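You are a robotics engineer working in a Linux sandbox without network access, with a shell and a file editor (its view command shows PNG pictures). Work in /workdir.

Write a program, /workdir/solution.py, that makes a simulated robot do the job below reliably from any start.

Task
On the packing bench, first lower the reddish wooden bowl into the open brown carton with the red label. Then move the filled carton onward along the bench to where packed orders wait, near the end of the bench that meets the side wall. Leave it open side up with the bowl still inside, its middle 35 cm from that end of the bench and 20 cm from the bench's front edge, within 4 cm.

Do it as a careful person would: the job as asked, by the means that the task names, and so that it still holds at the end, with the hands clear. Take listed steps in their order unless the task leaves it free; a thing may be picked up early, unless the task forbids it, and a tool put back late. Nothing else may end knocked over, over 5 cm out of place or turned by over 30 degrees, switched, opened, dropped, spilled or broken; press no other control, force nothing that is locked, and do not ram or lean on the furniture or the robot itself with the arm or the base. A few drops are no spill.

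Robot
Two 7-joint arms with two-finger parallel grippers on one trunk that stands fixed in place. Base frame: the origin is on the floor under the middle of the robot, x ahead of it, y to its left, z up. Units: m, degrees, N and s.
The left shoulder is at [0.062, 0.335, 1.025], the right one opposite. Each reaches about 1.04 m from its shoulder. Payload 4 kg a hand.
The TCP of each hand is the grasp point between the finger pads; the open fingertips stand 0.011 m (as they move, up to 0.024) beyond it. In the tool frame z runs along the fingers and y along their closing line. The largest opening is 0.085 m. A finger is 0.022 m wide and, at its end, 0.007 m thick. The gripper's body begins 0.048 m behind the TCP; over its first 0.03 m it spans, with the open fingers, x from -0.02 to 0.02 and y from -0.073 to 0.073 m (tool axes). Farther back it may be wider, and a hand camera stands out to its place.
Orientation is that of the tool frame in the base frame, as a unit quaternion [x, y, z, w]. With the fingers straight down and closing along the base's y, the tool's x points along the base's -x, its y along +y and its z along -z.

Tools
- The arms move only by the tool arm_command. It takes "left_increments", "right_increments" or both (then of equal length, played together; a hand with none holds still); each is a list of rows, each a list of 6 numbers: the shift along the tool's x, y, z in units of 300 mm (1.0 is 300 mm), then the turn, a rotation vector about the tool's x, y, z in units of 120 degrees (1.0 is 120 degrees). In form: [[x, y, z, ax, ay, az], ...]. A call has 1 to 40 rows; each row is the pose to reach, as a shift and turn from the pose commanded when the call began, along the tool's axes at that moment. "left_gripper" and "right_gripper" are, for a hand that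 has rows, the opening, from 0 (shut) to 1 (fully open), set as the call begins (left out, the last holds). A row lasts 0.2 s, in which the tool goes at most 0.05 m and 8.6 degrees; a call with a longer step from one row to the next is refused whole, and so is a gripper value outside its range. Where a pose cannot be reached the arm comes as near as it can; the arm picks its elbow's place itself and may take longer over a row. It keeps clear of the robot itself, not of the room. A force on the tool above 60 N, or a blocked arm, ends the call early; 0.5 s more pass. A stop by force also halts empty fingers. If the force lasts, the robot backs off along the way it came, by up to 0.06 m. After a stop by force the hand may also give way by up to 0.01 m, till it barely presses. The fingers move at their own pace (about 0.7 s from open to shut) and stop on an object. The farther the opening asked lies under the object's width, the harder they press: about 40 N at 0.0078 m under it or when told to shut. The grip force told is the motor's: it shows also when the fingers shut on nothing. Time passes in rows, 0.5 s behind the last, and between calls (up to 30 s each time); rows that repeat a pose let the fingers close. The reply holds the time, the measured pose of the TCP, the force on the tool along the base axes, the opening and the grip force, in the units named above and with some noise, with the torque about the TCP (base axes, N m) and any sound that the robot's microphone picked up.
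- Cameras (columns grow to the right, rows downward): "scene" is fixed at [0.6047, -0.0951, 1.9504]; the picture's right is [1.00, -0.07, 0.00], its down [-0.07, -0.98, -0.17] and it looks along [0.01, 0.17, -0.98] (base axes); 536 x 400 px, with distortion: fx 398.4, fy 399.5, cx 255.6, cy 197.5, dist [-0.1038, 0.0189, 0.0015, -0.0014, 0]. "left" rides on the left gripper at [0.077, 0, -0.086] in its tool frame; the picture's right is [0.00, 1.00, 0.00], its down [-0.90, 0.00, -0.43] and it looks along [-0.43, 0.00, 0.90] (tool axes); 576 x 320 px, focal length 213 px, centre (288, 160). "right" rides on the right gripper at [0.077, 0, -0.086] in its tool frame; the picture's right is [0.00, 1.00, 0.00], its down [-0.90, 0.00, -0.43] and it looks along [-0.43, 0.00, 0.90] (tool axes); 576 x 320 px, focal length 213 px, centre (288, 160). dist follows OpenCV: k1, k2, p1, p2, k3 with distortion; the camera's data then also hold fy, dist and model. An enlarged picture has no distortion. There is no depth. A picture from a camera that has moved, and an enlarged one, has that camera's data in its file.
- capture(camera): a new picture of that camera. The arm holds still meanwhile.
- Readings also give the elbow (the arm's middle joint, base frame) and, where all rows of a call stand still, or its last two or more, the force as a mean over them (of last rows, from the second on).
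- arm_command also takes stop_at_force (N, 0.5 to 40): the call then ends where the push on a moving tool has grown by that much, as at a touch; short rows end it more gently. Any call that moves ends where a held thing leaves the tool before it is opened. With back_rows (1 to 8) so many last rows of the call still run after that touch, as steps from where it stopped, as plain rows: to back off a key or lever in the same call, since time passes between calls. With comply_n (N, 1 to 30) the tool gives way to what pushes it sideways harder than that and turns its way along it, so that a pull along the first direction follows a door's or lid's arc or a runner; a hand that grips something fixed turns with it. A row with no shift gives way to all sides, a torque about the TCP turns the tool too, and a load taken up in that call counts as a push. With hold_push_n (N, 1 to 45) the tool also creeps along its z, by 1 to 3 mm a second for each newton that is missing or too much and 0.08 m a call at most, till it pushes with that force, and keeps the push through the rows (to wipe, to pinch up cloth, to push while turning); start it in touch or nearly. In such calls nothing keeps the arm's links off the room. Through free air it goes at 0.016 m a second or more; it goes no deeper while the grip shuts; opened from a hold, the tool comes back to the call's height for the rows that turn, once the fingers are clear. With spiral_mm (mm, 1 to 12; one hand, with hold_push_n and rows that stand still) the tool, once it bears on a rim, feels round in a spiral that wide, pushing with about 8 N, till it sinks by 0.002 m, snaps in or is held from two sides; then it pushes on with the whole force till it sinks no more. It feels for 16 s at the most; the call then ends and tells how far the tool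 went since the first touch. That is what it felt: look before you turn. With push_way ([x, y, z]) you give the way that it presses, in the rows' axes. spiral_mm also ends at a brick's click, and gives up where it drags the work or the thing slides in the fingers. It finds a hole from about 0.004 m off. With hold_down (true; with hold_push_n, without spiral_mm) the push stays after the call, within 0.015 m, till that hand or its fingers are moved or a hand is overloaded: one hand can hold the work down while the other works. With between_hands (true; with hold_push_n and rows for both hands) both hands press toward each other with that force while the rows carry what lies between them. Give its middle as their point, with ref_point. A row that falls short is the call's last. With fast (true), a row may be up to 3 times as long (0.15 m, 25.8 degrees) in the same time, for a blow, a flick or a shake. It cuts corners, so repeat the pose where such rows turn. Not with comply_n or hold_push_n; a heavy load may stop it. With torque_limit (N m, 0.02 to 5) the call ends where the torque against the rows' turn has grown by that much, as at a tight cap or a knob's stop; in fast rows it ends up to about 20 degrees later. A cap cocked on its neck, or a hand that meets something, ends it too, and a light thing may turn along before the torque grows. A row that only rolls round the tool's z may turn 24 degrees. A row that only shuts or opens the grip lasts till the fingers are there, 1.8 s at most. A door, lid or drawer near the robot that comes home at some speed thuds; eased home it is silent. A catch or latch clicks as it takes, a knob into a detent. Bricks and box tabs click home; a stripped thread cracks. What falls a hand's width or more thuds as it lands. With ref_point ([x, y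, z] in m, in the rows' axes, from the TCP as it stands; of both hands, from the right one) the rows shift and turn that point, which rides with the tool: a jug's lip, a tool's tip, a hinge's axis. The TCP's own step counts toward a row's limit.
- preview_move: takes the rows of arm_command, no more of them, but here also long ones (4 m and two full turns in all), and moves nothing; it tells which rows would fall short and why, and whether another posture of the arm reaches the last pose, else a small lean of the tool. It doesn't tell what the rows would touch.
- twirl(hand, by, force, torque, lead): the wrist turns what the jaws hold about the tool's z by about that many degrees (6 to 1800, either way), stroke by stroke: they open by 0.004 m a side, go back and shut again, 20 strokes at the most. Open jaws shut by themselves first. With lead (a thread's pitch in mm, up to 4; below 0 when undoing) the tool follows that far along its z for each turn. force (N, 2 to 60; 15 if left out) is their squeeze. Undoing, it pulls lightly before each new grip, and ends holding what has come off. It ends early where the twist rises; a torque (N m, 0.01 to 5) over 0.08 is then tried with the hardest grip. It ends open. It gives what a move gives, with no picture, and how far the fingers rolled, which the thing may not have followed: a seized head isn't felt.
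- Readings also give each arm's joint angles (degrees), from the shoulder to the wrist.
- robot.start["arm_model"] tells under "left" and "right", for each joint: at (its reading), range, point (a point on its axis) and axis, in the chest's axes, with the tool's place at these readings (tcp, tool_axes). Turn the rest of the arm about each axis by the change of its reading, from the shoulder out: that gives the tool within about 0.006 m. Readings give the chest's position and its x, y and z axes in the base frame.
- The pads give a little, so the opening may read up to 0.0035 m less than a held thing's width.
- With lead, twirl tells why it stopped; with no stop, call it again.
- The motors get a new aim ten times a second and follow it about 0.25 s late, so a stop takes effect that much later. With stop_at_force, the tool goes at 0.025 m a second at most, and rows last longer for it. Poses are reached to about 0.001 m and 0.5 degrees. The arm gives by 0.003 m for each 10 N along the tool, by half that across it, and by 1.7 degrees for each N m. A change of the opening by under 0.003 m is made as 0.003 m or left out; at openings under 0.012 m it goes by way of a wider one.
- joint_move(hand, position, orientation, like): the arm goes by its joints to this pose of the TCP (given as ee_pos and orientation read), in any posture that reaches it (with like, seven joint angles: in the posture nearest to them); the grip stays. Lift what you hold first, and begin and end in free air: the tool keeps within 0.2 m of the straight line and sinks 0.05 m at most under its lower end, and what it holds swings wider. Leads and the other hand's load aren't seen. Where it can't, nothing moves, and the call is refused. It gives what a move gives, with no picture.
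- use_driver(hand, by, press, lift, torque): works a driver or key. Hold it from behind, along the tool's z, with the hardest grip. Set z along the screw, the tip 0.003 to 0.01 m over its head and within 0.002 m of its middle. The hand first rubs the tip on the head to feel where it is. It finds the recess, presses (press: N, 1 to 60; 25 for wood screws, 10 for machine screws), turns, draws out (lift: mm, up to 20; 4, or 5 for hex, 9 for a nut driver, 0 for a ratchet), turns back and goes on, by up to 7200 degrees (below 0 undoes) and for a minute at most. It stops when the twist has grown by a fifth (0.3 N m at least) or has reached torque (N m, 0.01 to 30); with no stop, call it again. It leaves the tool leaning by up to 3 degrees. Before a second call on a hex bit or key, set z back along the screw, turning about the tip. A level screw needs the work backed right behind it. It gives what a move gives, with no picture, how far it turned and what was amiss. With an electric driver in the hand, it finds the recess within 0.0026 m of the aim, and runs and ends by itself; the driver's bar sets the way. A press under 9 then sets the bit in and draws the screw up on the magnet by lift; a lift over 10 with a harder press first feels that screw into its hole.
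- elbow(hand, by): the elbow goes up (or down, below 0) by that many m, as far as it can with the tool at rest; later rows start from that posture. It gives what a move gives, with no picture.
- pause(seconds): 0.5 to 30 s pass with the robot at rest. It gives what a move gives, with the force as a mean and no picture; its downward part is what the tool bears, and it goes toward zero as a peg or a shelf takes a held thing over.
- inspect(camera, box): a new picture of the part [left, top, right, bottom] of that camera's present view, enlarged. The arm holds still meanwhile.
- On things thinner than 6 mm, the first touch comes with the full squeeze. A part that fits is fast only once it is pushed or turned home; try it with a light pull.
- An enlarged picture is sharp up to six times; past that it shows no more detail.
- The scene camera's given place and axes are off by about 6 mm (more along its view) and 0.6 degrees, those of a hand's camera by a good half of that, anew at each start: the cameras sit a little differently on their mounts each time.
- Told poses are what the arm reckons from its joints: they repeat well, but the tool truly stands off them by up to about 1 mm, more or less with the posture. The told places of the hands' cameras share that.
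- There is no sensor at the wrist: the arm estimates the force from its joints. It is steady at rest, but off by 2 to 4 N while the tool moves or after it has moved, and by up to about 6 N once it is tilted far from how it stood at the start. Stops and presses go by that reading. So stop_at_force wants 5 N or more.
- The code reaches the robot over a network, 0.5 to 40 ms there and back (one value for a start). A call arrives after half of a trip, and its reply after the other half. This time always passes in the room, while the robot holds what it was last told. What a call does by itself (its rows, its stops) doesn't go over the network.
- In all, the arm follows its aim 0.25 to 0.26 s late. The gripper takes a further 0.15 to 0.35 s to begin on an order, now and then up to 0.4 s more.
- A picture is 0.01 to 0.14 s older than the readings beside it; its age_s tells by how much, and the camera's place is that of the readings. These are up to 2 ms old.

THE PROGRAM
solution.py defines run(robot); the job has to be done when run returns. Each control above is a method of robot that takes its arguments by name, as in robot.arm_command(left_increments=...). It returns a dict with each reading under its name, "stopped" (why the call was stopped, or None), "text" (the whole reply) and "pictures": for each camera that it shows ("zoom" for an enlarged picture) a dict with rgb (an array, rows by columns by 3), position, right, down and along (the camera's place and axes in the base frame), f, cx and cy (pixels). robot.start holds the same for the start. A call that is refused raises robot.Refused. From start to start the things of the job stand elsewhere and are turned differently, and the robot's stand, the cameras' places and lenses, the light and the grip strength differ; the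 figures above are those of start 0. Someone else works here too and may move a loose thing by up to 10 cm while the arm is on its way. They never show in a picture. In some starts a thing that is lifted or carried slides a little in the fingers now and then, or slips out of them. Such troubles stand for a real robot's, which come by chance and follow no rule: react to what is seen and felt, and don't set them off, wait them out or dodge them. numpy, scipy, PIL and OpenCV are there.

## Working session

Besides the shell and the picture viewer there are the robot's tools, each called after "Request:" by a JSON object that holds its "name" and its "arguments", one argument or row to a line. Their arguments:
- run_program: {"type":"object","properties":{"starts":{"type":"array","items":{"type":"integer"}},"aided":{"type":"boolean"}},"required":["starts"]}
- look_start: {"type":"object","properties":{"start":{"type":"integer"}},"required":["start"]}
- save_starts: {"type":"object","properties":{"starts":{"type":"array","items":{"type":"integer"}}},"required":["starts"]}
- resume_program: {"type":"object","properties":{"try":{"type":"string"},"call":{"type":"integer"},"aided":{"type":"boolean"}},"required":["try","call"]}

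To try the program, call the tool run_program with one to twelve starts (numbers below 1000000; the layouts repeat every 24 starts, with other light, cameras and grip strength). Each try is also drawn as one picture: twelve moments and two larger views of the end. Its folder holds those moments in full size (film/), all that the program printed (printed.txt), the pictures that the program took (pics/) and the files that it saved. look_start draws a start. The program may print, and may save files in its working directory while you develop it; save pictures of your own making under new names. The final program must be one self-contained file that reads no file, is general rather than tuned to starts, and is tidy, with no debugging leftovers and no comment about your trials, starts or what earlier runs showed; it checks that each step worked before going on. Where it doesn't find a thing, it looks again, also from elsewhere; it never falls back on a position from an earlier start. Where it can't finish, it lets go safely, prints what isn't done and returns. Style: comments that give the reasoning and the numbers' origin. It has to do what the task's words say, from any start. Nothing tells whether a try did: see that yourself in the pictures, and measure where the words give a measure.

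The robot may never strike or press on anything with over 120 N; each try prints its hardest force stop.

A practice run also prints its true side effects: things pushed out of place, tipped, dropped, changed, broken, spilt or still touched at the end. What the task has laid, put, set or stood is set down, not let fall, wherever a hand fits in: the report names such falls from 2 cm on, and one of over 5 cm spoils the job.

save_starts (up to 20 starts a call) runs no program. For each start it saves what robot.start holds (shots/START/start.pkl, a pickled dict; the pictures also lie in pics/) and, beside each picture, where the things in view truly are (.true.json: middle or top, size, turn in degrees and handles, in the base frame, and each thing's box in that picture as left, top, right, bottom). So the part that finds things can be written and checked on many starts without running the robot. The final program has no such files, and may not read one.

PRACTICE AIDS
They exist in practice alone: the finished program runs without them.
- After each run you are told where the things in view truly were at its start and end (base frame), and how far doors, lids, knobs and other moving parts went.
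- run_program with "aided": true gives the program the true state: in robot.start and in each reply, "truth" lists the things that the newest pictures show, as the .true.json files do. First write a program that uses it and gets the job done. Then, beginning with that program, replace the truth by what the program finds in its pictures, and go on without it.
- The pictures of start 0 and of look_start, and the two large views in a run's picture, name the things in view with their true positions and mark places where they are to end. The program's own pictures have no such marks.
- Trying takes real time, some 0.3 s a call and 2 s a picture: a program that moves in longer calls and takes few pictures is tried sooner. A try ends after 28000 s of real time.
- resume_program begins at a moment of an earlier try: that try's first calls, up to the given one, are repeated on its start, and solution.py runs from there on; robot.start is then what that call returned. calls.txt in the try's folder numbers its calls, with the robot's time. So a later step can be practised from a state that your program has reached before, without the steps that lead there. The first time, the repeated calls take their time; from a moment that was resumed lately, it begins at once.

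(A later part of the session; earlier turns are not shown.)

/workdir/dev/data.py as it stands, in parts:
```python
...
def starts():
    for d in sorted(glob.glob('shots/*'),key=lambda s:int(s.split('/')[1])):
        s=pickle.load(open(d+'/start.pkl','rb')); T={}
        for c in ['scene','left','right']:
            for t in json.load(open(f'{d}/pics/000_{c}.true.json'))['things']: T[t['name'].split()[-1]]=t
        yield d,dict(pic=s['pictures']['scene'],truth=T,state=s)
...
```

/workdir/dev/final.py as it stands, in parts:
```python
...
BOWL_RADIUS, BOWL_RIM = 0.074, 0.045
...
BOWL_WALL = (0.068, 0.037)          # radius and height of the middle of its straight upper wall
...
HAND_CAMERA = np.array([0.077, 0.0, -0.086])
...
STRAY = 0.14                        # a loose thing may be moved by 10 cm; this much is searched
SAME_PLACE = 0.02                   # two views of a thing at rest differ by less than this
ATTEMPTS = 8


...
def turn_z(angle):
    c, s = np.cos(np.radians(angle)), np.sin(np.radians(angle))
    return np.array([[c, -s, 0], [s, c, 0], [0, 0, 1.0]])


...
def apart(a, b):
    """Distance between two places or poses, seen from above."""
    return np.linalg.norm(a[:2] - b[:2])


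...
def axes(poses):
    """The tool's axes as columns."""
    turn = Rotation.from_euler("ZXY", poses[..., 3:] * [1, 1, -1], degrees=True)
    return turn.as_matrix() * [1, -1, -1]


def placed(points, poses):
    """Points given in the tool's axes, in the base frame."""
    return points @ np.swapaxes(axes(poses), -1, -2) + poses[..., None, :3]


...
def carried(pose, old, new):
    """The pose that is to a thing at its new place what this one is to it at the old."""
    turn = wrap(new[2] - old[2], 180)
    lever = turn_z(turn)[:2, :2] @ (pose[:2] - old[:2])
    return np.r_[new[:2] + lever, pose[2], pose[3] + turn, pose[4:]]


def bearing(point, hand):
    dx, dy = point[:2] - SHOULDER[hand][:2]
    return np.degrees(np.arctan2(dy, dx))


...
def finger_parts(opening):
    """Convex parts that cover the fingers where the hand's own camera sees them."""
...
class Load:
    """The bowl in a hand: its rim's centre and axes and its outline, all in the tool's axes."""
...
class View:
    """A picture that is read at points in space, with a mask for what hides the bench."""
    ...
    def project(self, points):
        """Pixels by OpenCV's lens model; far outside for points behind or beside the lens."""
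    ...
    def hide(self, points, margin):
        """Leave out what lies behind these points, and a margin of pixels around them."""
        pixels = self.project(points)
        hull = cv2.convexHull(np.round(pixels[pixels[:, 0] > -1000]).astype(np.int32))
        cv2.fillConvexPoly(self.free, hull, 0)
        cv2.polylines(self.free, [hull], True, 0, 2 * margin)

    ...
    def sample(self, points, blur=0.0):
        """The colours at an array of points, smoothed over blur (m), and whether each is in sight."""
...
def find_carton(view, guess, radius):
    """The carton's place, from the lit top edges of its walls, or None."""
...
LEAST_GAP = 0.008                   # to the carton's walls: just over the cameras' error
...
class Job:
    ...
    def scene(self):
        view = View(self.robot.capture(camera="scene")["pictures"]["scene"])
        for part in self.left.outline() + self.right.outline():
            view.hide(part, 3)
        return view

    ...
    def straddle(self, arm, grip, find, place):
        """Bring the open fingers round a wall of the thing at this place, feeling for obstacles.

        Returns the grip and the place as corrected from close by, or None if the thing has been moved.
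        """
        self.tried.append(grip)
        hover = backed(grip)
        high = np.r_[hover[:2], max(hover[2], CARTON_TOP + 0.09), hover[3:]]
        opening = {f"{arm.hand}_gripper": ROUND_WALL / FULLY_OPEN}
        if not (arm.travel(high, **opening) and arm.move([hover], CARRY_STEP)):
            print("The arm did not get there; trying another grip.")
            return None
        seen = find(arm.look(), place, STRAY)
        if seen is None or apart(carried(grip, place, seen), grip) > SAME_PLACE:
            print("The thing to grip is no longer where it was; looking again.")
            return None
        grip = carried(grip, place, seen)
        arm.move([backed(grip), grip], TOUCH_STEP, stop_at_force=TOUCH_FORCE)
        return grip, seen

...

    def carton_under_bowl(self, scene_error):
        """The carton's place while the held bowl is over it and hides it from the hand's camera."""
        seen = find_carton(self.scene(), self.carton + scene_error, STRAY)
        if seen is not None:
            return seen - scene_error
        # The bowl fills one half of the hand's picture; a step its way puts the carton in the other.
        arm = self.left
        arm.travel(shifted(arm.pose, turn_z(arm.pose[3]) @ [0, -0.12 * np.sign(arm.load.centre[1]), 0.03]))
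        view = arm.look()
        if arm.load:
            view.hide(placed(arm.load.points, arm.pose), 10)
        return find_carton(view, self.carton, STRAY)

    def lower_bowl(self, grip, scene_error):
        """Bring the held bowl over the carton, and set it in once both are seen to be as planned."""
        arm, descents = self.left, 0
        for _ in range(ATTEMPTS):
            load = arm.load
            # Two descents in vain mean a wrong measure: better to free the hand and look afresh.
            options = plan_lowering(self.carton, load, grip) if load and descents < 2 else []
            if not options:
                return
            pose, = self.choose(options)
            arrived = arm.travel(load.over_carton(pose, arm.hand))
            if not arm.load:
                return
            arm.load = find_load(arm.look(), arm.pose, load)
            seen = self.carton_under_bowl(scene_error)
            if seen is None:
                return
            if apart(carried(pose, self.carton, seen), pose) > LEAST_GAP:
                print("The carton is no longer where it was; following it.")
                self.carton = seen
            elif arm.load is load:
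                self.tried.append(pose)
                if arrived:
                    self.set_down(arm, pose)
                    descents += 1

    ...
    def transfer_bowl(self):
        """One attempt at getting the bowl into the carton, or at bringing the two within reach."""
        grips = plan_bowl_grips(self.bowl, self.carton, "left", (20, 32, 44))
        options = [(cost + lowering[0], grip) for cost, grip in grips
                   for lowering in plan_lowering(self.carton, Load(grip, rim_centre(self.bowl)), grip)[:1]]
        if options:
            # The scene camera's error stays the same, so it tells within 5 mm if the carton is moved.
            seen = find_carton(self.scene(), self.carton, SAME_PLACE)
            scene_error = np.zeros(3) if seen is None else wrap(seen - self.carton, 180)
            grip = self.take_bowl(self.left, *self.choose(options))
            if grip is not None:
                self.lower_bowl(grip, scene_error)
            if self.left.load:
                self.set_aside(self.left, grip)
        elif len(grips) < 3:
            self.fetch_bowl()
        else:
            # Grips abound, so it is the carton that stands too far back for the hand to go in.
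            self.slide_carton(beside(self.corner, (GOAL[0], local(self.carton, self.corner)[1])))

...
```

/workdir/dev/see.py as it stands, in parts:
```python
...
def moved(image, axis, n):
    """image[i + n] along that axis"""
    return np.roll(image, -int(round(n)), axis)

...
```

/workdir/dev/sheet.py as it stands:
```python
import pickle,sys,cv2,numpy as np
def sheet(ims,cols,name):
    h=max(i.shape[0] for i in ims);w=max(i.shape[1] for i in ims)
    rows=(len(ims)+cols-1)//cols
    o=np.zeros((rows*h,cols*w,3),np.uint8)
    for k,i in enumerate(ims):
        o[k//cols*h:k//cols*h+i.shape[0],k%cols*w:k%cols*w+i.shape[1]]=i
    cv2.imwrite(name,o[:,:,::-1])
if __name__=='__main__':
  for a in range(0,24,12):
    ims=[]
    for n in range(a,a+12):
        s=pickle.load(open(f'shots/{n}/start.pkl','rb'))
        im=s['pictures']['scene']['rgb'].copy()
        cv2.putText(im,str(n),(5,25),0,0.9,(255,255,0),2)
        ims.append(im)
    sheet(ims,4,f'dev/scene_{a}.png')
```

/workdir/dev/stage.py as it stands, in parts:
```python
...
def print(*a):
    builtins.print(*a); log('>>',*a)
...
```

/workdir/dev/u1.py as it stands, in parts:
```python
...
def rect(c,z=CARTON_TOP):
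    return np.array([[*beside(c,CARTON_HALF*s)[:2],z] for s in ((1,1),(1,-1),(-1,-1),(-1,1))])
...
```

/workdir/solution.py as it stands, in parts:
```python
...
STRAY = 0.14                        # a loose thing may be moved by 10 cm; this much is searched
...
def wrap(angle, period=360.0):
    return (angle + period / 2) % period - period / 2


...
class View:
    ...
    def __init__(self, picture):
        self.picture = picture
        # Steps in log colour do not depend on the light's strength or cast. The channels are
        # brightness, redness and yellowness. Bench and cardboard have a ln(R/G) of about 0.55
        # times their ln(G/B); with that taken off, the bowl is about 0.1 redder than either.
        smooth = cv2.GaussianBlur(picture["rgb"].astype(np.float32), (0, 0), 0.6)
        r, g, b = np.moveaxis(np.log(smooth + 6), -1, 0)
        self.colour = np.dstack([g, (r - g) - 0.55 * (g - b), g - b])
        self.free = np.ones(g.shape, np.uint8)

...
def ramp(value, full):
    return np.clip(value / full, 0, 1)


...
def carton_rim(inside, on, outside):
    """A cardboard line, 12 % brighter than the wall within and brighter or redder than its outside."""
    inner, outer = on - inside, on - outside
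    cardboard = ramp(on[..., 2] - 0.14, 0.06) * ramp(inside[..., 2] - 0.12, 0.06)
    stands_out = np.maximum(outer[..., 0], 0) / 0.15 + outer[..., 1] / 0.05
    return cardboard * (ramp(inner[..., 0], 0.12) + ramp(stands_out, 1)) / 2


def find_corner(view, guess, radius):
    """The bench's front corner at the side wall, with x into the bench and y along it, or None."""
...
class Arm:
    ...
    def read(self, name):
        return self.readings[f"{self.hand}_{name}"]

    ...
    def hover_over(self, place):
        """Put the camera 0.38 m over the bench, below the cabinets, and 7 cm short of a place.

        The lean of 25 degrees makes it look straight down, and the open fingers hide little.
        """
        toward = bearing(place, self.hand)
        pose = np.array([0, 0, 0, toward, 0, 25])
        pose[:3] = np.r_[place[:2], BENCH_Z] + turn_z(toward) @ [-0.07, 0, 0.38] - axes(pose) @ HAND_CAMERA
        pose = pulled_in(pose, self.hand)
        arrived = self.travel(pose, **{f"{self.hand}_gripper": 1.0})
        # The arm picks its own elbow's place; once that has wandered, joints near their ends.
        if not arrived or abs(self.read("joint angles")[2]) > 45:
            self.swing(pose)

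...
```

View /workdir/dev/a.png

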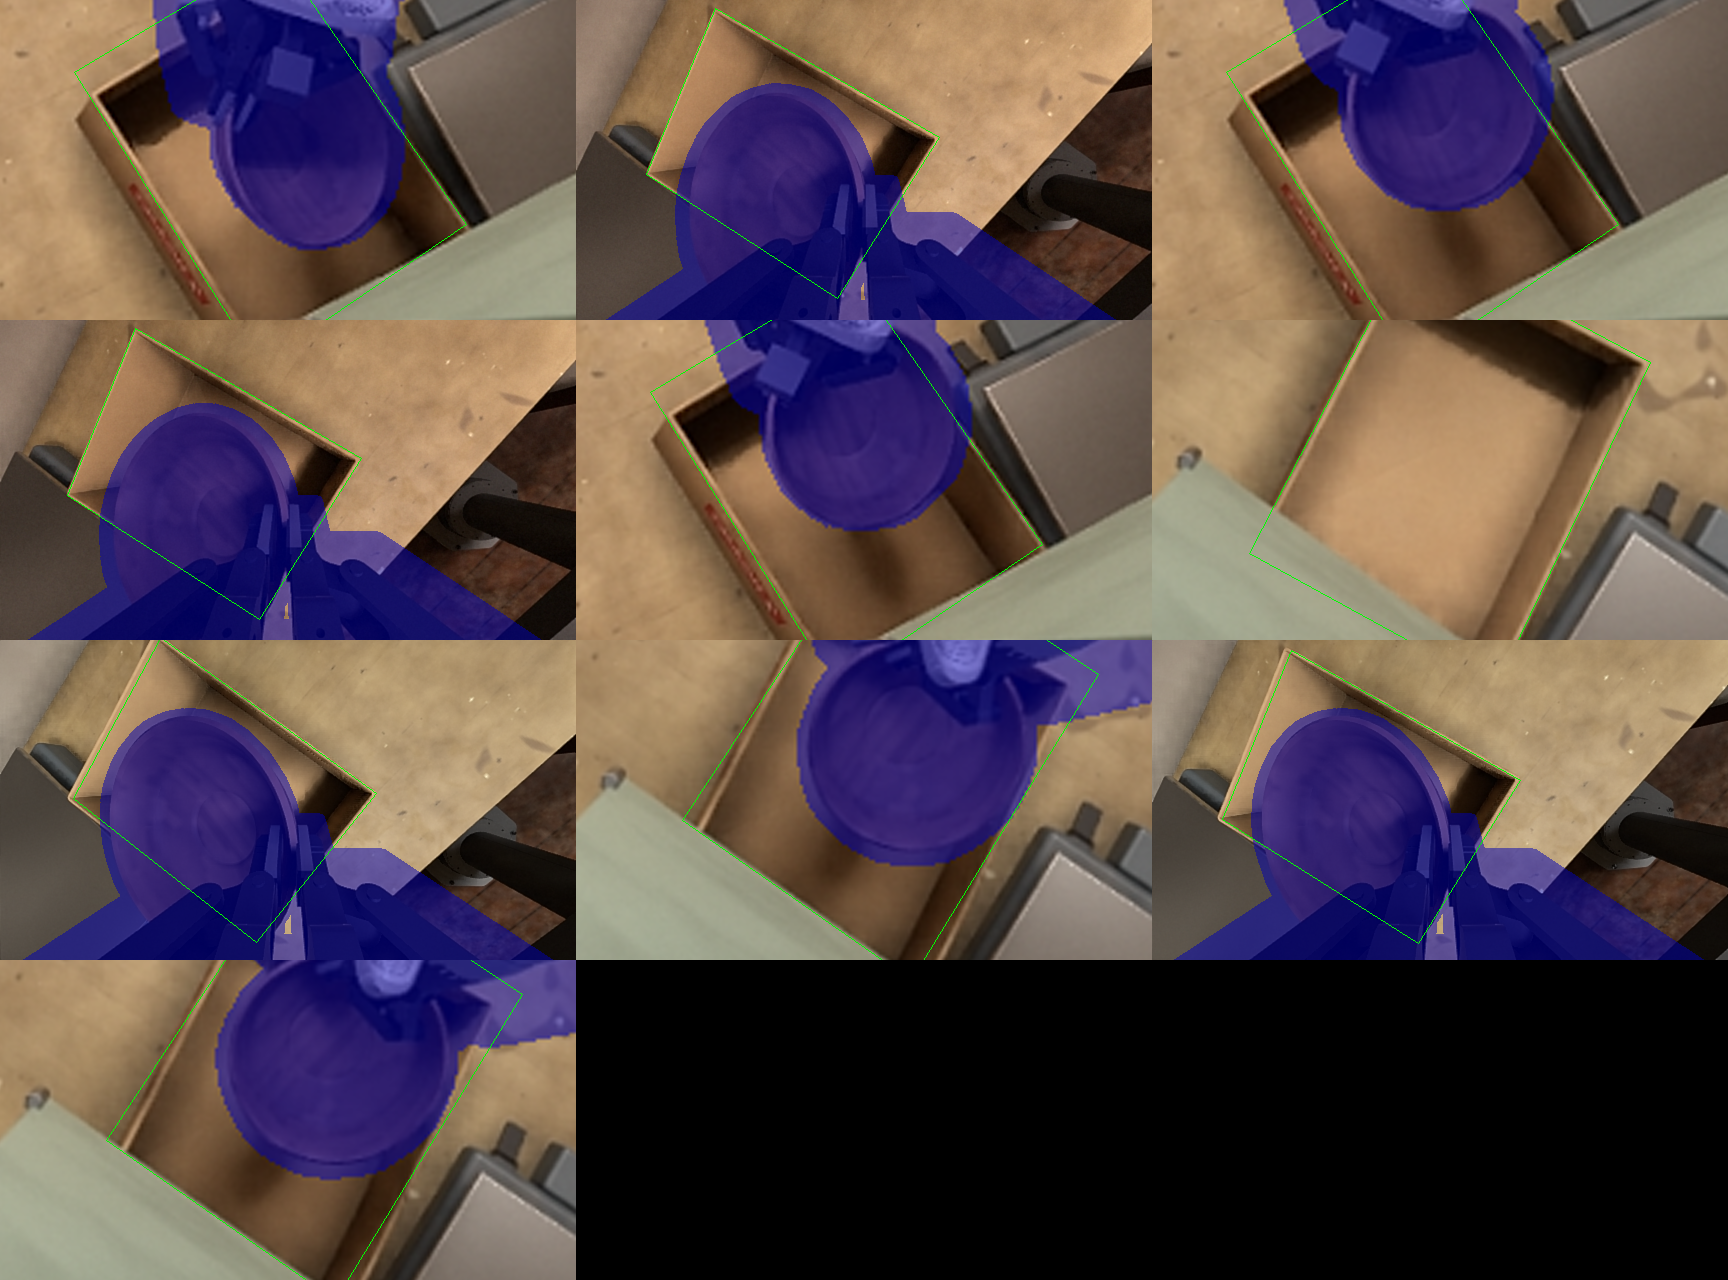

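```bash
cd /workdir && cat > dev/u2.py <<'EOF'
from u1 import *
import glob,json
TRUE={}
for run in sorted(glob.glob('runs/015_*')):
    R=pickle.load(open(f'{run}/views.pkl','rb'))
    print(run,[ (r['kind'][0], None if r.get('carton') is None else r['carton'].round(3)) for r in R if r['kind']=='scene'])
EOF
cd /workdir && PYTHONPATH=dev python3 dev/u2.py; ls runs/015_start136 runs/015_start136/pics; cat dev/data.py
```

```text
runs/015_start136:
calls.txt
film
film.png
pics
printed.txt
solution.py
views.pkl

runs/015_start136/pics:
000_left.json
000_left.png
000_right.json
000_right.png
000_scene.json
000_scene.png
004_right.json
004_right.png
006_right.json
006_right.png
012_left.json
012_left.png
015_left.json
015_left.png
016_scene.json
016_scene.png
019_left.json
019_left.png
022_left.json
022_left.png
027_left.json
027_left.png
029_left.json
029_left.png
032_left.json
032_left.png
033_scene.json
033_scene.png
036_left.json
036_left.png
039_left.json
039_left.png
044_left.json
044_left.png
045_scene.json
045_scene.png
047_left.json
047_left.png
048_scene.json
048_scene.png
055_left.json
055_left.png
057_left.json
057_left.png
061_left.json
061_left.png
071_left.json
071_left.png
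073_left.json
073_left.png
import glob,pickle,json,numpy as np
def starts():
    for d in sorted(glob.glob('shots/*'),key=lambda s:int(s.split('/')[1])):
        s=pickle.load(open(d+'/start.pkl','rb')); T={}
        for c in ['scene','left','right']:
            for t in json.load(open(f'{d}/pics/000_{c}.true.json'))['things']: T[t['name'].split()[-1]]=t
        yield d,dict(pic=s['pictures']['scene'],truth=T,state=s)
def shots(name,runs='0*'):
    for f in sorted(glob.glob(f'runs/{runs}/shot_*_{name}.pkl')):
        yield f,pickle.load(open(f,'rb'))Traceback (most recent call last):
  File "/workdir/dev/u2.py", line 1, in <module>
    from u1 import *
  File "/workdir/dev/u1.py", line 2, in <module>
    from solution import *
  File "/workdir/solution.py", line 16, in <module>
    import cv2
ModuleNotFoundError: No module named 'cv2'
```

```bash
cd /workdir && python3 dev/u2.py
```

```text
runs/015_start1 [('s', array([  0.852,   0.156, 177.   ])), ('s', array([  0.852,   0.156, 177.   ])), ('s', array([  0.852,   0.156, 177.   ]))]
runs/015_start129 [('s', array([  0.737,   0.261, 165.   ])), ('s', array([  0.736,   0.262, 166.   ])), ('s', array([  0.737,   0.261, 165.   ])), ('s', array([  0.737,   0.261, 165.   ]))]
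runs/015_start13 [('s', array([  0.846,   0.26 , 136.   ])), ('s', array([  0.845,   0.261, 136.   ])), ('s', array([  0.845,   0.261, 136.   ]))]
runs/015_start136 [('s', array([0.865, 0.354, 6.   ])), ('s', array([0.847, 0.352, 6.   ])), ('s', array([0.847, 0.352, 6.   ])), ('s', array([0.825, 0.35 , 0.   ]))]
runs/015_start14 [('s', array([ 0.909,  0.272, 57.   ])), ('s', array([ 0.909,  0.272, 57.   ])), ('s', array([ 0.909,  0.272, 57.   ]))]
runs/015_start16 [('s', array([0.843, 0.353, 7.   ])), ('s', array([0.843, 0.353, 7.   ]))]
runs/015_start18 [('s', array([ 0.861,  0.272, 29.   ])), ('s', array([ 0.861,  0.272, 29.   ]))]
runs/015_start20 [('s', array([ 0.853,  0.314, 73.   ])), ('s', array([ 0.853,  0.316, 73.   ])), ('s', array([ 0.853,  0.316, 73.   ]))]
runs/015_start22 [('s', array([  0.838,   0.245, 166.   ])), ('s', array([  0.838,   0.245, 166.   ])), ('s', array([  0.838,   0.245, 166.   ]))]
runs/015_start4 [('s', array([  0.802,   0.322, 131.   ])), ('s', array([  0.802,   0.322, 131.   ])), ('s', array([  0.802,   0.322, 131.   ]))]
runs/015_start40 [('s', array([0.846, 0.353, 6.   ])), ('s', array([0.846, 0.353, 6.   ])), ('s', array([0.846, 0.353, 6.   ]))]
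runs/015_start64 [('s', array([0.847, 0.354, 6.   ])), ('s', array([0.847, 0.354, 6.   ])), ('s', array([0.848, 0.354, 6.   ])), ('s', array([0.848, 0.354, 6.   ])), ('s', array([0.836, 0.351, 6.   ])), ('s', array([0.817, 0.349, 6.   ]))]
```

```bash
cd /workdir && cat runs/015_start136/pics/012_left.json; cat > dev/u3.py <<'EOF'
from u1 import *
import json
from PIL import Image
def load(f):
    d=json.load(open(f+'.json')); p={k:(np.array(v) if isinstance(v,list) else v) for k,v in d.items()}
    p['rgb']=np.array(Image.open(f+'.png').convert('RGB')); return p
def hand_pose(p):
    # tool axes from the camera's
    cam=np.array([[0,1,0],[-0.9008,0,-0.4342],[-0.4342,0,0.9008]]).T
    R=np.column_stack([p['right'],p['down'],p['along']])@np.linalg.inv(cam)
    R=Rotation.from_matrix(R).as_matrix()
    h,t,l=Rotation.from_matrix(R*[1,-1,-1]).as_euler('ZXY',degrees=True)
    return np.r_[p['position']-R@HAND_CAMERA,h,t,-l]
def hview(f,opening=0.085):
    p=load(f); v=View(p); pose=hand_pose(p)
    for part in finger_parts(opening): v.hide(placed(part,pose),5)
    return v,pose
if __name__=='__main__':
    ims=[]
    for f in sys.argv[1:]:
        v,pose=hview('runs/'+f); c0=np.array([0.847,0.352,6]); 
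        for g in (c0,c0+[0.02,0,0]):
            c=find_carton(v,g,0.25); print(f,pose,c)
            im=v.picture['rgb'].copy(); im[v.free==0]=im[v.free==0]//2+np.array([0,0,90],np.uint8)
            im=cv2.resize(im,None,fx=1.6,fy=1.6,interpolation=cv2.INTER_CUBIC)
            cv2.polylines(im,[np.round((v.project(rect(c))+.5)*1.6).astype(np.int32)],True,(0,255,0),1); ims.append(im)
    sheet(ims,2,'dev/a.png')
EOF
python3 dev/u3.py 015_start136/pics/012_left 015_start136/pics/027_left
```

```text
{"position": [0.7766, 0.351, 1.2596], "right": [0.0339, -0.9994, -0.0004], "down": [-0.9993, -0.0339, 0.0126], "along": [-0.0126, -0.0001, -0.9999], "f": 212.6, "cx": 288.0, "cy": 160.0, "age_s": 0.029}015_start136/pics/012_left [ 0.7432  0.3499  1.1491  1.9427  0.0208 25.013 ] [0.8642 0.3538 6.    ]
015_start136/pics/012_left [ 0.7432  0.3499  1.1491  1.9427  0.0208 25.013 ] [0.847  0.3512 6.    ]
015_start136/pics/027_left [ 0.7613  0.3533  1.1486  2.0113  0.0704 25.3148] [0.8483 0.3521 6.    ]
015_start136/pics/027_left [ 0.7613  0.3533  1.1486  2.0113  0.0704 25.3148] [0.8482 0.3527 6.    ]
```

View /workdir/dev/a.png

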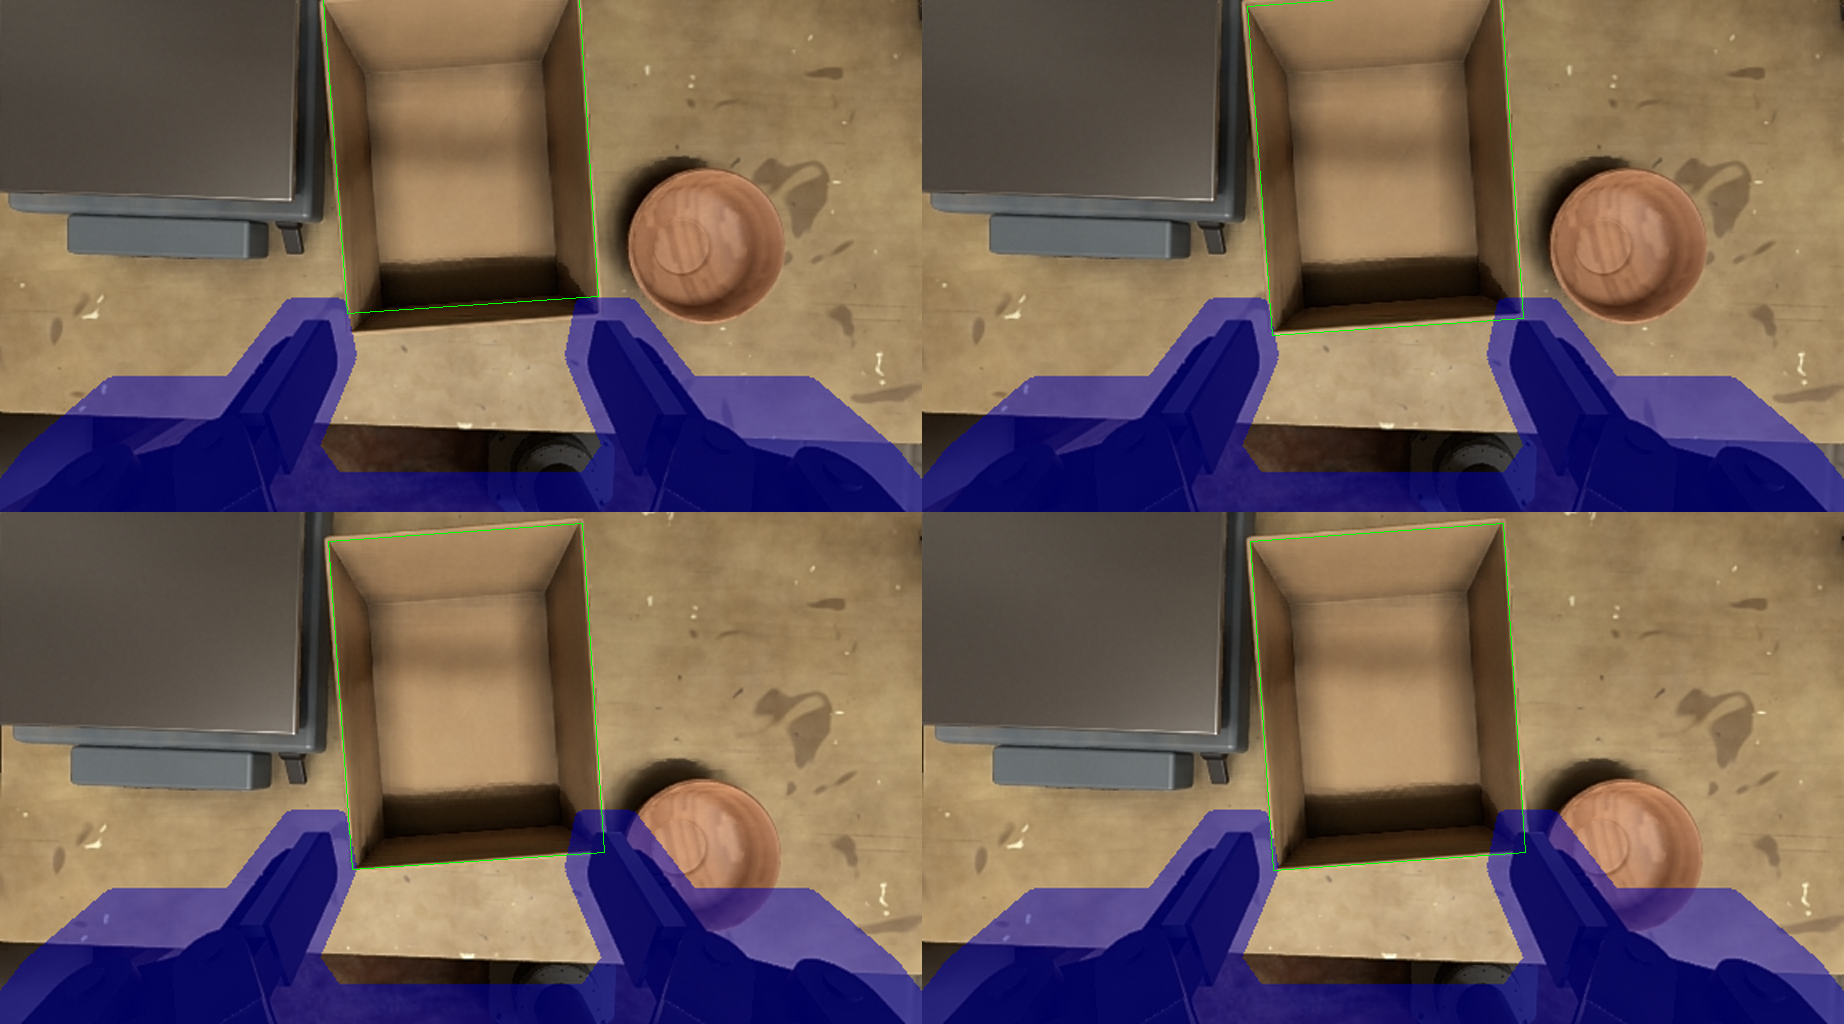

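```bash
cd /workdir && cat > dev/u4.py <<'EOF'
# dataset of hand-camera views of the carton before it is slid
from u3 import *
import glob,os,re
from data import starts
TRUTH={}
for f,d in list(starts())[:24]:
    t=d['truth']['carton']; TRUTH[int(f.split('/')[1])]=np.r_[t['middle'][:2],t.get('turn',t.get('turned_deg',0))]
if __name__=='__main__':
    print(t)
    D=[]
    for run in sorted(glob.glob('runs/01[12456789]_*')+glob.glob('runs/02*')):
        n=int(run.split('start')[1]); c=TRUTH[n%24]
        fs=sorted(f[:-4] for f in glob.glob(run+'/pics/*.png') if '/000_' not in f and 'right' not in f)
        prev=None; loaded_seen=False
        for i,f in enumerate(fs):
            if 'scene' in f: continue
            pose=hand_pose(load(f))
            survey=abs(pose[4])<1.5 and abs(pose[2]-1.149)<0.012 and 23<pose[5]<32
            was_grip=prev is not None and abs(prev[4])>15 and prev[2]<0.95
            if survey:
                cam=load(f)['position']
                if apart(cam,c)<0.14: D.append(dict(f=f,kind='survey',c=c,opening=0.085,load=None))
            elif was_grip and pose[2]>1.0 and apart(pose,c)<0.15:
                side=np.sign(prev[4]); centre=prev[:3]+0.012*axes(prev)[:,2]-turn_z(prev[3])@[0,-side*BOWL_WALL[0],BOWL_WALL[1]]+[0,0,BOWL_RIM]
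                D.append(dict(f=f,kind='load',c=c,opening=0.005,load=placed(Load(prev,centre).points,pose))); loaded_seen=True
            elif loaded_seen and abs(pose[4])<1.5 and pose[2]<1.08 and not(was_grip) and apart(pose,c)<0.22 and apart(pose,c)>0.04 and (prev is not None and abs(prev[2]-1.149)<0.012):
                D.append(dict(f=f,kind='wall',c=c,opening=0.045,load=None)); break
            prev=pose
    pickle.dump(D,open('dev/carton_views.pkl','wb'))
    from collections import Counter; print(Counter(d['kind'] for d in D))
EOF
python3 dev/u4.py; nproc
```

```text
2Traceback (most recent call last):
  File "/workdir/dev/u4.py", line 7, in <module>
    t=d['truth']['carton']; TRUTH[int(f.split('/')[1])]=np.r_[t['middle'][:2],t.get('turn',t.get('turned_deg',0))]
                                                              ~^^^^^^^^^^
KeyError: 'middle'
```

```bash
cd /workdir && sed -n 12,60p dev/e1.py
```

```text
def report(name,rows,lim):
    miss=[r[0] for r in rows if r[1] is None]; rows=[r for r in rows if r[1] is not None]
    A=np.array([r[1] for r in rows])
    print(name,len(A),'miss',miss,'\n  mean',A.mean(0),'sd',A.std(0),'min',A.min(0),'max',A.max(0))
    for f,a in rows:
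        if np.hypot(*a[:2])>lim or abs(a[2])>2.5: print('    ',f,a)
def err(p,t,mod=180):
    return None if p is None else np.r_[(p[:2]-t[:2])*1e3,wrap(p[2]-t[2],mod)]
B=lambda T:np.r_[T['bowl']['centre'][:2],0]
C=lambda T:np.r_[T['carton']['centre'][:2],T['carton']['yaw']]
if __name__=='__main__':
    t=time.time()
    if 's' in sys.argv[1]:
        rb=[];rc=[]
        for f,d in starts():
            v=View(d['pic']);T=d['truth']; mid=np.r_[T.get('bench',dict(top=[0.88,0.13]))['top'][:2],0]
            rb.append((f,err(find_bowl(v,mid,0.68),B(T)))); rc.append((f,err(find_carton(v,mid,0.68),C(T))))
        report('scene bowl',rb,25); report('scene carton',rc,25); print(time.time()-t)
    if 'b' in sys.argv[1]:
      for name in ['high_left','hover_left','gripped_left','look_left','final_left']:
        report('bowl '+name,[(f,err(find_bowl(view(d,f),B(d['truth'])+[0.05,-0.04,0],0.14),B(d['truth']))) for f,d in shots(name) if 'bowl' in d['truth']],9)
    if 'c' in sys.argv[1]:
      for name in ['above_left','look_left','chover_left','cgripped_left','final_left']:
        rows=[]
        for f,d in shots(name):
            T=d['truth']; v=view(d,f)
            if name=='above_left' and T['bowl']['centre'][2]>1:
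                p=d['pose']; side=1 if (axes(p).T@(T['bowl']['centre']-p[:3]))[1]<0 else -1
                g=np.r_[0,0,BENCH_Z,0,side*21,p[5]]; g[:3]+=np.array([0,-side*0.068,0.037])-0.012*axes(g)[:,2]
                load=Load(g,rim_centre(np.zeros(3))); l2=find_load(v,p,load)
                if l2 is not load: print('slid',f)
                v.hide(placed(l2.points,p),10)
            rows.append((f,err(find_carton(v,C(T)+[0.004,-0.004,0],0.14),C(T))))
        report('carton '+name,rows,9); print(time.time()-t)
```

```bash
cd /workdir && python3 - <<'EOF'
s=open('dev/u4.py').read()
s=s.replace("np.r_[t['middle'][:2],t.get('turn',t.get('turned_deg',0))]","np.r_[t['centre'][:2],t['yaw']]").replace("    print(t)\n","")
open('dev/u4.py','w').write(s)
EOF
python3 dev/u4.py
cat > dev/u5.py <<'EOF'
from u3 import *
import solution as S
from multiprocessing import Pool
D=pickle.load(open('dev/carton_views.pkl','rb'))
def dview(d):
    v,pose=hview(d['f'],d['opening'])
    if d['load'] is not None: v.hide(d['load'],10)
    return v
def one(i):
    d=D[i]; rng=np.random.default_rng(i); v=dview(d)
    g=d['c']+np.r_[rng.normal(0,0.012 if d['kind']=='survey' else 0.003,2),rng.normal(0,1)]
    if len(sys.argv)>2: g=d['c']+np.r_[turn_z(rng.uniform(0,360))[:2,0]*0.08,rng.normal(0,5)]
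    c=S.find_carton(v,g,0.25 if d['kind']=='survey' else STRAY)
    return None if c is None else np.r_[(c-d['c'])[:2]*1e3,wrap(c[2]-d['c'][2],180)]
if __name__=='__main__':
    np.set_printoptions(precision=1)
    for kind in sys.argv[1].split(','):
        idx=[i for i,d in enumerate(D) if d['kind']==kind]
        with Pool(2) as P: R=P.map(one,idx)
        A=np.array([r for r in R if r is not None])
        print(kind,len(idx),'miss',[(i,D[i]['f'][5:].replace('/pics','')) for i,r in zip(idx,R) if r is None])
        print('  mean',A.mean(0),'sd',A.std(0))
        for i,r in zip(idx,R):
            if r is not None and (np.hypot(*r[:2])>9 or abs(r[2])>2.6): print('    ',i,D[i]['f'],r)
EOF
time python3 dev/u5.py survey,load,wall
```

```text
Counter({'survey': 138, 'load': 40, 'wall': 40})
survey 138 miss []
  mean [ 0.1 -0.1  0.1] sd [3.4 2.8 0.4]
     105 runs/014_start136/pics/040_left [12.8  0.3  0. ]
     125 runs/014_start140/pics/035_left [2.8 8.7 1. ]
     165 runs/015_start136/pics/012_left [18.   1.5  0. ]
     208 runs/015_start40/pics/046_left [15.9  2.6  0. ]
load 40 miss [(26, '012_start121/027_left'), (124, '014_start140/027_left'), (183, '015_start18/027_left')]
  mean [-0.6 -1.5 -2.4] sd [ 7.2  4.4 14.4]
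     77 runs/012_start131/pics/027_left [ 6.2 -7.8  0. ]
     93 runs/014_start134/pics/027_left [ 4.9 -9.8  0. ]
     189 runs/015_start20/pics/043_left [-41.5 -21.8 -89. ]
wall 40 miss []
  mean [-0.  -1.3  0.1] sd [3.1 2.3 0.4]
real	2m54.173s
user	5m5.788s
sys	0m33.475s
```

```bash
cd /workdir && cat > dev/u6.py <<'EOF'
from u5 import *
ims=[]
for i in map(int,sys.argv[1:]):
    d=D[i]; v=dview(d); c=S.find_carton(v,d['c'],STRAY)
    im=v.picture['rgb'].copy(); im[v.free==0]=im[v.free==0]//2+np.array([0,0,90],np.uint8)
    for p,col in ((d['c'],(255,0,255)),(c,(0,255,0))):
        if p is None: continue
        r=rect(p); pts=np.vstack([np.linspace(r[k],r[(k+1)%4],25) for k in range(4)])
        for q in v.project(pts): cv2.circle(im,tuple(int(x) for x in np.round(q)),1,col,-1)
    cv2.putText(im,str(i),(5,20),0,0.6,(255,255,0),2); ims.append(im)
sheet(ims,3,'dev/a.png')
EOF
python3 dev/u6.py 105 208 26 124 183 189 77 93 125
cat > dev/u7.py <<'EOF'
from u5 import *
np.set_printoptions(precision=2)
rows={k:[] for k in ('survey','load','wall')}
for i,d in enumerate(D):
    v=dview(d); level=np.percentile(v.colour[...,0],90); r=rect(d['c'])
    for k in range(4):
        n=np.cross(r[(k+1)%4]-r[k],[0,0,1]); n/=np.linalg.norm(n)
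        pts=np.linspace(r[k],r[(k+1)%4],40)[3:-3,None]+np.linspace(-0.009,0.009,19)[:,None]*n
        val,free=v.sample(pts); ok=free.min(1)>0
        if ok.sum()>8: rows[d['kind']].append(np.median(val[ok,:,0].max(1))-level)
for k,a in rows.items(): print(k,len(a),np.percentile(a,[0,1,5,25,50,75,100]))
EOF
python3 dev/u7.py
```

```text
survey 518 [-0.23 -0.19 -0.13 -0.05  0.01  0.06  0.18]
load 60 [-0.43 -0.37 -0.26 -0.1  -0.04  0.04  0.14]
wall 102 [-0.25 -0.09 -0.05  0.05  0.11  0.17  0.37]
```

View /workdir/dev/a.png

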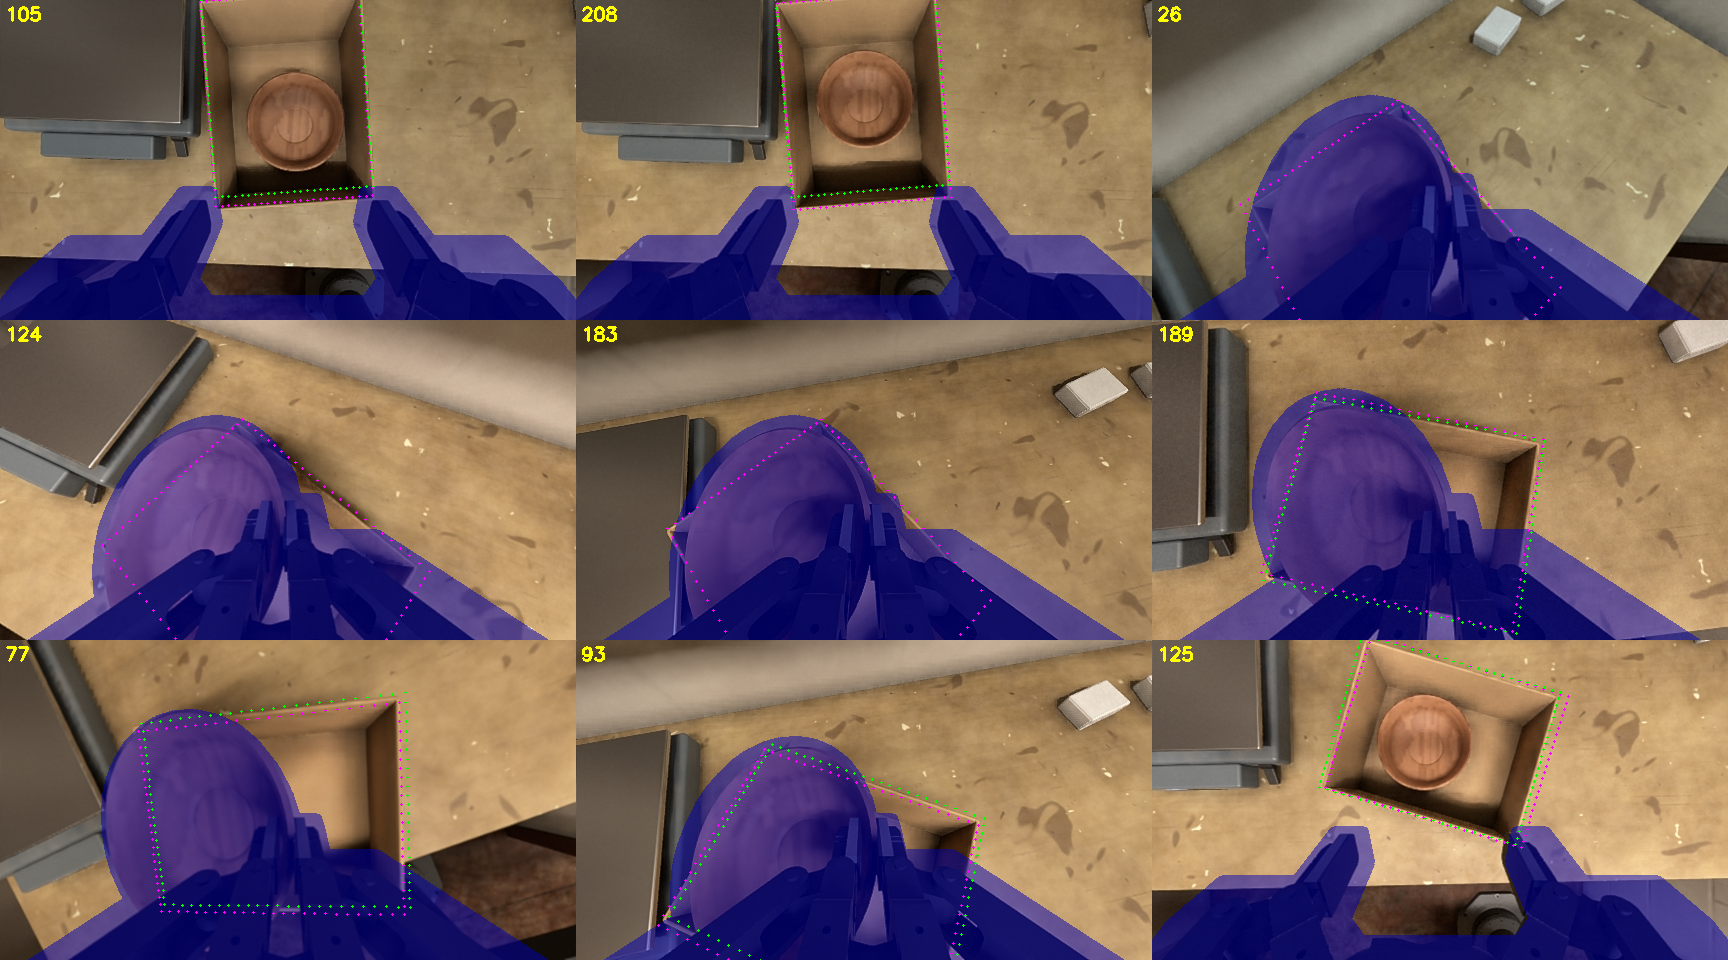

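```bash
cd /workdir && python3 - <<'EOF'
s = open('solution.py').read()
def rep(a, b):
    global s
    assert s.count(a) == 1, (s.count(a), a)
    s = s.replace(a, b)

rep('''        # Steps in log colour do not depend on the light's strength or cast. The channels are
        # brightness, redness and yellowness. Bench and cardboard have a ln(R/G) of about 0.55
        # times their ln(G/B); with that taken off, the bowl is about 0.1 redder than either.
''', '''        # Steps in log colour do not depend on the light's strength or cast. The channels are
        # brightness (0 on lit wood), redness and yellowness. Bench and cardboard have a ln(R/G)
        # of about 0.55 times their ln(G/B); with that taken off, the bowl is 0.1 redder than either.
''')
rep('''        self.colour = np.dstack([g, (r - g) - 0.55 * (g - b), g - b])
''', '''        self.colour = np.dstack([g - np.percentile(g, 90), (r - g) - 0.55 * (g - b), g - b])
''')
rep('''    """A cardboard line, 12 % brighter than the wall within and brighter or redder than its outside."""
    inner, outer = on - inside, on - outside
    cardboard = ramp(on[..., 2] - 0.14, 0.06) * ramp(inside[..., 2] - 0.12, 0.06)
    stands_out = np.maximum(outer[..., 0], 0) / 0.15 + outer[..., 1] / 0.05
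    return cardboard * (ramp(inner[..., 0], 0.12) + ramp(stands_out, 1)) / 2
''', '''    """A cardboard line, 12 % brighter than the wall within and brighter or redder than its outside."""
    inner, outer = on - inside, on - outside
    cardboard = ramp(on[..., 2] - 0.14, 0.06) * ramp(inside[..., 2] - 0.12, 0.06)
    # The rim faces the light: it is at least half as bright as lit wood, unlike the creases within.
    lit = ramp(on[..., 0] + 1.0, 0.35)
    stands_out = np.maximum(outer[..., 0], 0) / 0.15 + outer[..., 1] / 0.05
    return cardboard * lit * (ramp(inner[..., 0], 0.12) + ramp(stands_out, 1)) / 2
''')
rep('''        """Put the camera 0.38 m over the bench, below the cabinets, and 7 cm short of a place.

        The lean of 25 degrees makes it look straight down, and the open fingers hide little.
''', '''        """Put the camera 0.38 m over the bench, below the cabinets, and 5 cm short of a place.

        The lean of 25 degrees makes it look straight down. The carton's far side is then just
        in the picture, and the open fingers hide little of its near side.
''')
rep("turn_z(toward) @ [-0.07, 0, 0.38]", "turn_z(toward) @ [-0.05, 0, 0.38]")
open('solution.py', 'w').write(s)
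EOF
(time python3 dev/u5.py survey,load,wall) 2>&1; python3 dev/e1.py s
```

```text
survey 138 miss []
  mean [-0.4 -0.2  0.1] sd [2.4 2.8 0.4]
load 40 miss [(26, '012_start121/027_left'), (124, '014_start140/027_left'), (183, '015_start18/027_left')]
  mean [ 0.2 -1.1  0. ] sd [3.  2.9 0.3]
     72 runs/012_start130/pics/026_left [-8.9 -3.3  0. ]
     77 runs/012_start131/pics/027_left [ 6.2 -7.8  0. ]
     93 runs/014_start134/pics/027_left [ 4.9 -9.8  0. ]
wall 40 miss []
  mean [-0.5 -1.6  0.2] sd [2.7 2.6 0.5]
     75 runs/012_start130/pics/047_left [-8.5 -3.8  0. ]

real	2m35.574s
user	4m38.034s
sys	0m25.059s
scene bowl 40 miss [] 
  mean [4.16 0.24 0.  ] sd [7.28 8.14 0.  ] min [-10.74 -13.     0.  ] max [22.37 16.89  0.  ]
scene carton 40 miss [] 
  mean [-0.22 -0.59  0.12] sd [6.83 7.55 0.51] min [-16.33 -14.24  -1.  ] max [14.04 14.7   1.  ]
108.26071095466614
```

```bash
cd /workdir && python3 - <<'EOF'
s = open('solution.py').read()
def rep(a, b):
    global s
    assert s.count(a) == 1, (s.count(a), a)
    s = s.replace(a, b)

rep('''SAME_PLACE = 0.02                   # two views of a thing at rest differ by less than this
''', '''SAME_PLACE = 0.02                   # two views of a thing at rest differ by less than this
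STAYED = 0.012                      # and two by the same camera by less than this
''')
rep('''def bearing(point, hand):
''', '''def drift(pose, old, new):
    """How far a pose has to go to follow a thing from its old place to the new."""
    return apart(carried(pose, old, new), pose)


def bearing(point, hand):
''')
rep("if seen is None or apart(carried(grip, place, seen), grip) > SAME_PLACE:", "if seen is None or drift(grip, place, seen) > SAME_PLACE:")
rep('''    def carton_under_bowl(self, scene_error):
        """The carton's place while the held bowl is over it and hides it from the hand's camera."""
        seen = find_carton(self.scene(), self.carton + scene_error, STRAY)
        if seen is not None:
            return seen - scene_error
''', '''    def carton_under_bowl(self, pose, scene_error):
        """The carton's place while the bowl, on its way to this pose, hides it from the hand's camera."""
        # Arm, bowl and cabinets leave the scene camera enough of it to tell that it has stayed,
        # but too little to measure a new place by.
        seen = find_carton(self.scene(), self.carton + scene_error, STRAY)
        if seen is not None and drift(pose, self.carton, seen - scene_error) < STAYED:
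            return self.carton
''')
rep('''            seen = self.carton_under_bowl(scene_error)
            if seen is None:
                return
            if apart(carried(pose, self.carton, seen), pose) > LEAST_GAP:
''', '''            seen = self.carton_under_bowl(pose, scene_error)
            if seen is None:
                return
            if drift(pose, self.carton, seen) > STAYED:
''')
rep('''            # The scene camera's error stays the same, so it tells within 5 mm if the carton is moved.
''', '''            # The scene camera's error stays the same, so later it can tell if the carton is moved.
''')
open('solution.py', 'w').write(s)
EOF
cp solution.py dev/final.py; cat dev/stage.py
```

```text
import builtins
np.set_printoptions(precision=3,suppress=True,linewidth=200)
def log(*a): builtins.print(*a,file=open('log.txt','a'))
def print(*a):
    builtins.print(*a); log('>>',*a)
_move=Arm.move
def move(self,way,step=FREE_STEP,**o):
    r=_move(self,way,step,**o); s=self.readings
    T={t['name'].split()[-1]:t for t in s.get('truth',[])}
    log('%.1f'%s['time_s'],self.hand,np.array(way[-1]),'err',(self.pose-way[-1])[:3],r,(s['stopped'] or '')[:70],self.read('joint angles'),self.read('contact_force'),self.read('gripper_width'))
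    return r
Arm.move=move
_fl=find_load
def find_load(view,pose,load):
    r=_fl(view,pose,load)
    if r is not load: log('load changed',r.centre-load.centre,np.degrees(np.arccos(r.frame[:,2]@load.frame[:,2])))
    return r
class Proxy:
    def __init__(self,robot):
        self._r=robot; self.start=dict(robot.pause(seconds=0.5)); self.start['pictures']=robot.capture(camera='scene')['pictures']
    def __getattr__(self,k): return getattr(self._r,k)
    def capture(self,camera):
        r=self._r.capture(camera=camera)
        log('  truth',camera,{t['name'].split()[-1]:(t['centre'],t['yaw'],t['tilt']) for t in r.get('truth',[]) if t['name'].endswith(('bowl','carton'))})
        return r
def put_bowl(job,arm,target,leans=(20,32,44,56)):
    target=np.r_[target,0]; best=[]
    for side in (-1,1):
        for lean in leans:
            for h in range(-180,180,10):
                c,g=rate_bowl_grip(job.bowl,job.carton,arm.hand,h,side,lean)
                c2,g2=rate_bowl_grip(target,job.carton,arm.hand,h,side,lean)
                best.append((c+c2,g,g2))
    _,g,g2=cheapest(best)[0]
    if arm is job.right: job.left.rest(); arm.unfold()
    g=job.take_bowl(arm,g)
    if g is not None:
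        arm.travel(arm.load.over_carton(g2,arm.hand))
        if arm.load: job.set_down(arm,g2)
_run=run
def run(robot):
    T={t['name'].split()[-1]:t for t in robot.start['truth']}
    b=np.r_[T['bowl']['centre'][:2],0]; c=np.r_[T['carton']['centre'][:2],T['carton']['yaw']]
    job=Job(robot); job.bowl,job.carton=b,c; top=T['bench']['top']; job.corner=np.r_[top[0]-0.3,top[1]-0.68,0]
    is_=lambda x,y: apart(b,np.array([x,y]))<0.002
    stage(job,is_,b,c)
    log('==== staged'); _run(Proxy(robot))
def stage(job,is_,b,c):
    def ready(): job.right.unfold(); job.right.rest(); job.left.unfold()
    if is_(0.899,-0.076): ready(); put_bowl(job,job.right,[1.0,-0.08]); job.clear_hands()
    if is_(0.859,-0.077): ready(); put_bowl(job,job.right,[0.96,-0.08]); job.clear_hands()
    if is_(0.801,-0.067): ready(); job.slide_carton(np.r_[1.01,0.26,0]); job.clear_hands()
    if is_(0.879,-0.013): ready(); put_bowl(job,job.left,beside(c,(0.13+0.08,0))[:2]); job.clear_hands()
    lb=Job.lower_bowl; n=[0]
    def wrong(shift,blind):
        def f(self,grip,err):
            n[0]+=1
            if n[0]==1:
                d=turn_z(self.carton[2])@np.r_[shift,0]; self.carton=self.carton+d
                if blind: err=err-d
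            return lb(self,grip,err)
        Job.lower_bowl=f
    if is_(0.82,-0.06): wrong([0.05,-0.05],False)
    if is_(0.767,0.003): wrong([0.0,0.04],True)
    if is_(0.849,0.016): wrong([0.0,-0.04],True)
    if is_(0.857,-0.037): wrong([0.0,0.09],True)
```

```bash
cd /workdir && cat > dev/dbg.py <<'EOF'


# ---- development wrapper: pretends that the carton was moved after the survey
np.set_printoptions(precision=1, suppress=True)
_under, _lower, _n, _true = Job.carton_under_bowl, Job.lower_bowl, [0], [None]
def under(self, pose, scene_error):
    r = _under(self, pose, scene_error)
    print("under: kept" if r is self.carton else "under: aside", None if r is None else np.r_[(r - _true[0])[:2] * 1e3, wrap(r[2] - _true[0][2], 180)])
    return r
def lower(self, grip, err):
    t = [t for t in self.robot.start["truth"] if t["name"].endswith("carton")][0]
    _true[0] = np.r_[t["centre"][:2], t["yaw"]]
    if _n[0] == 0 and self.left.load:
        _n[0] = 1
        rng = np.random.default_rng(int(t["centre"][0] * 1e4))
        d = turn_z(rng.uniform(100, 330))[:, 0] * rng.uniform(0.04, 0.09)
        print("pretend", d * 1e3)
        self.carton = self.carton + d
    return _lower(self, grip, err)
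Job.carton_under_bowl, Job.lower_bowl = under, lower
EOF
cat dev/final.py dev/dbg.py > solution.py
```

```text
(no output)
```

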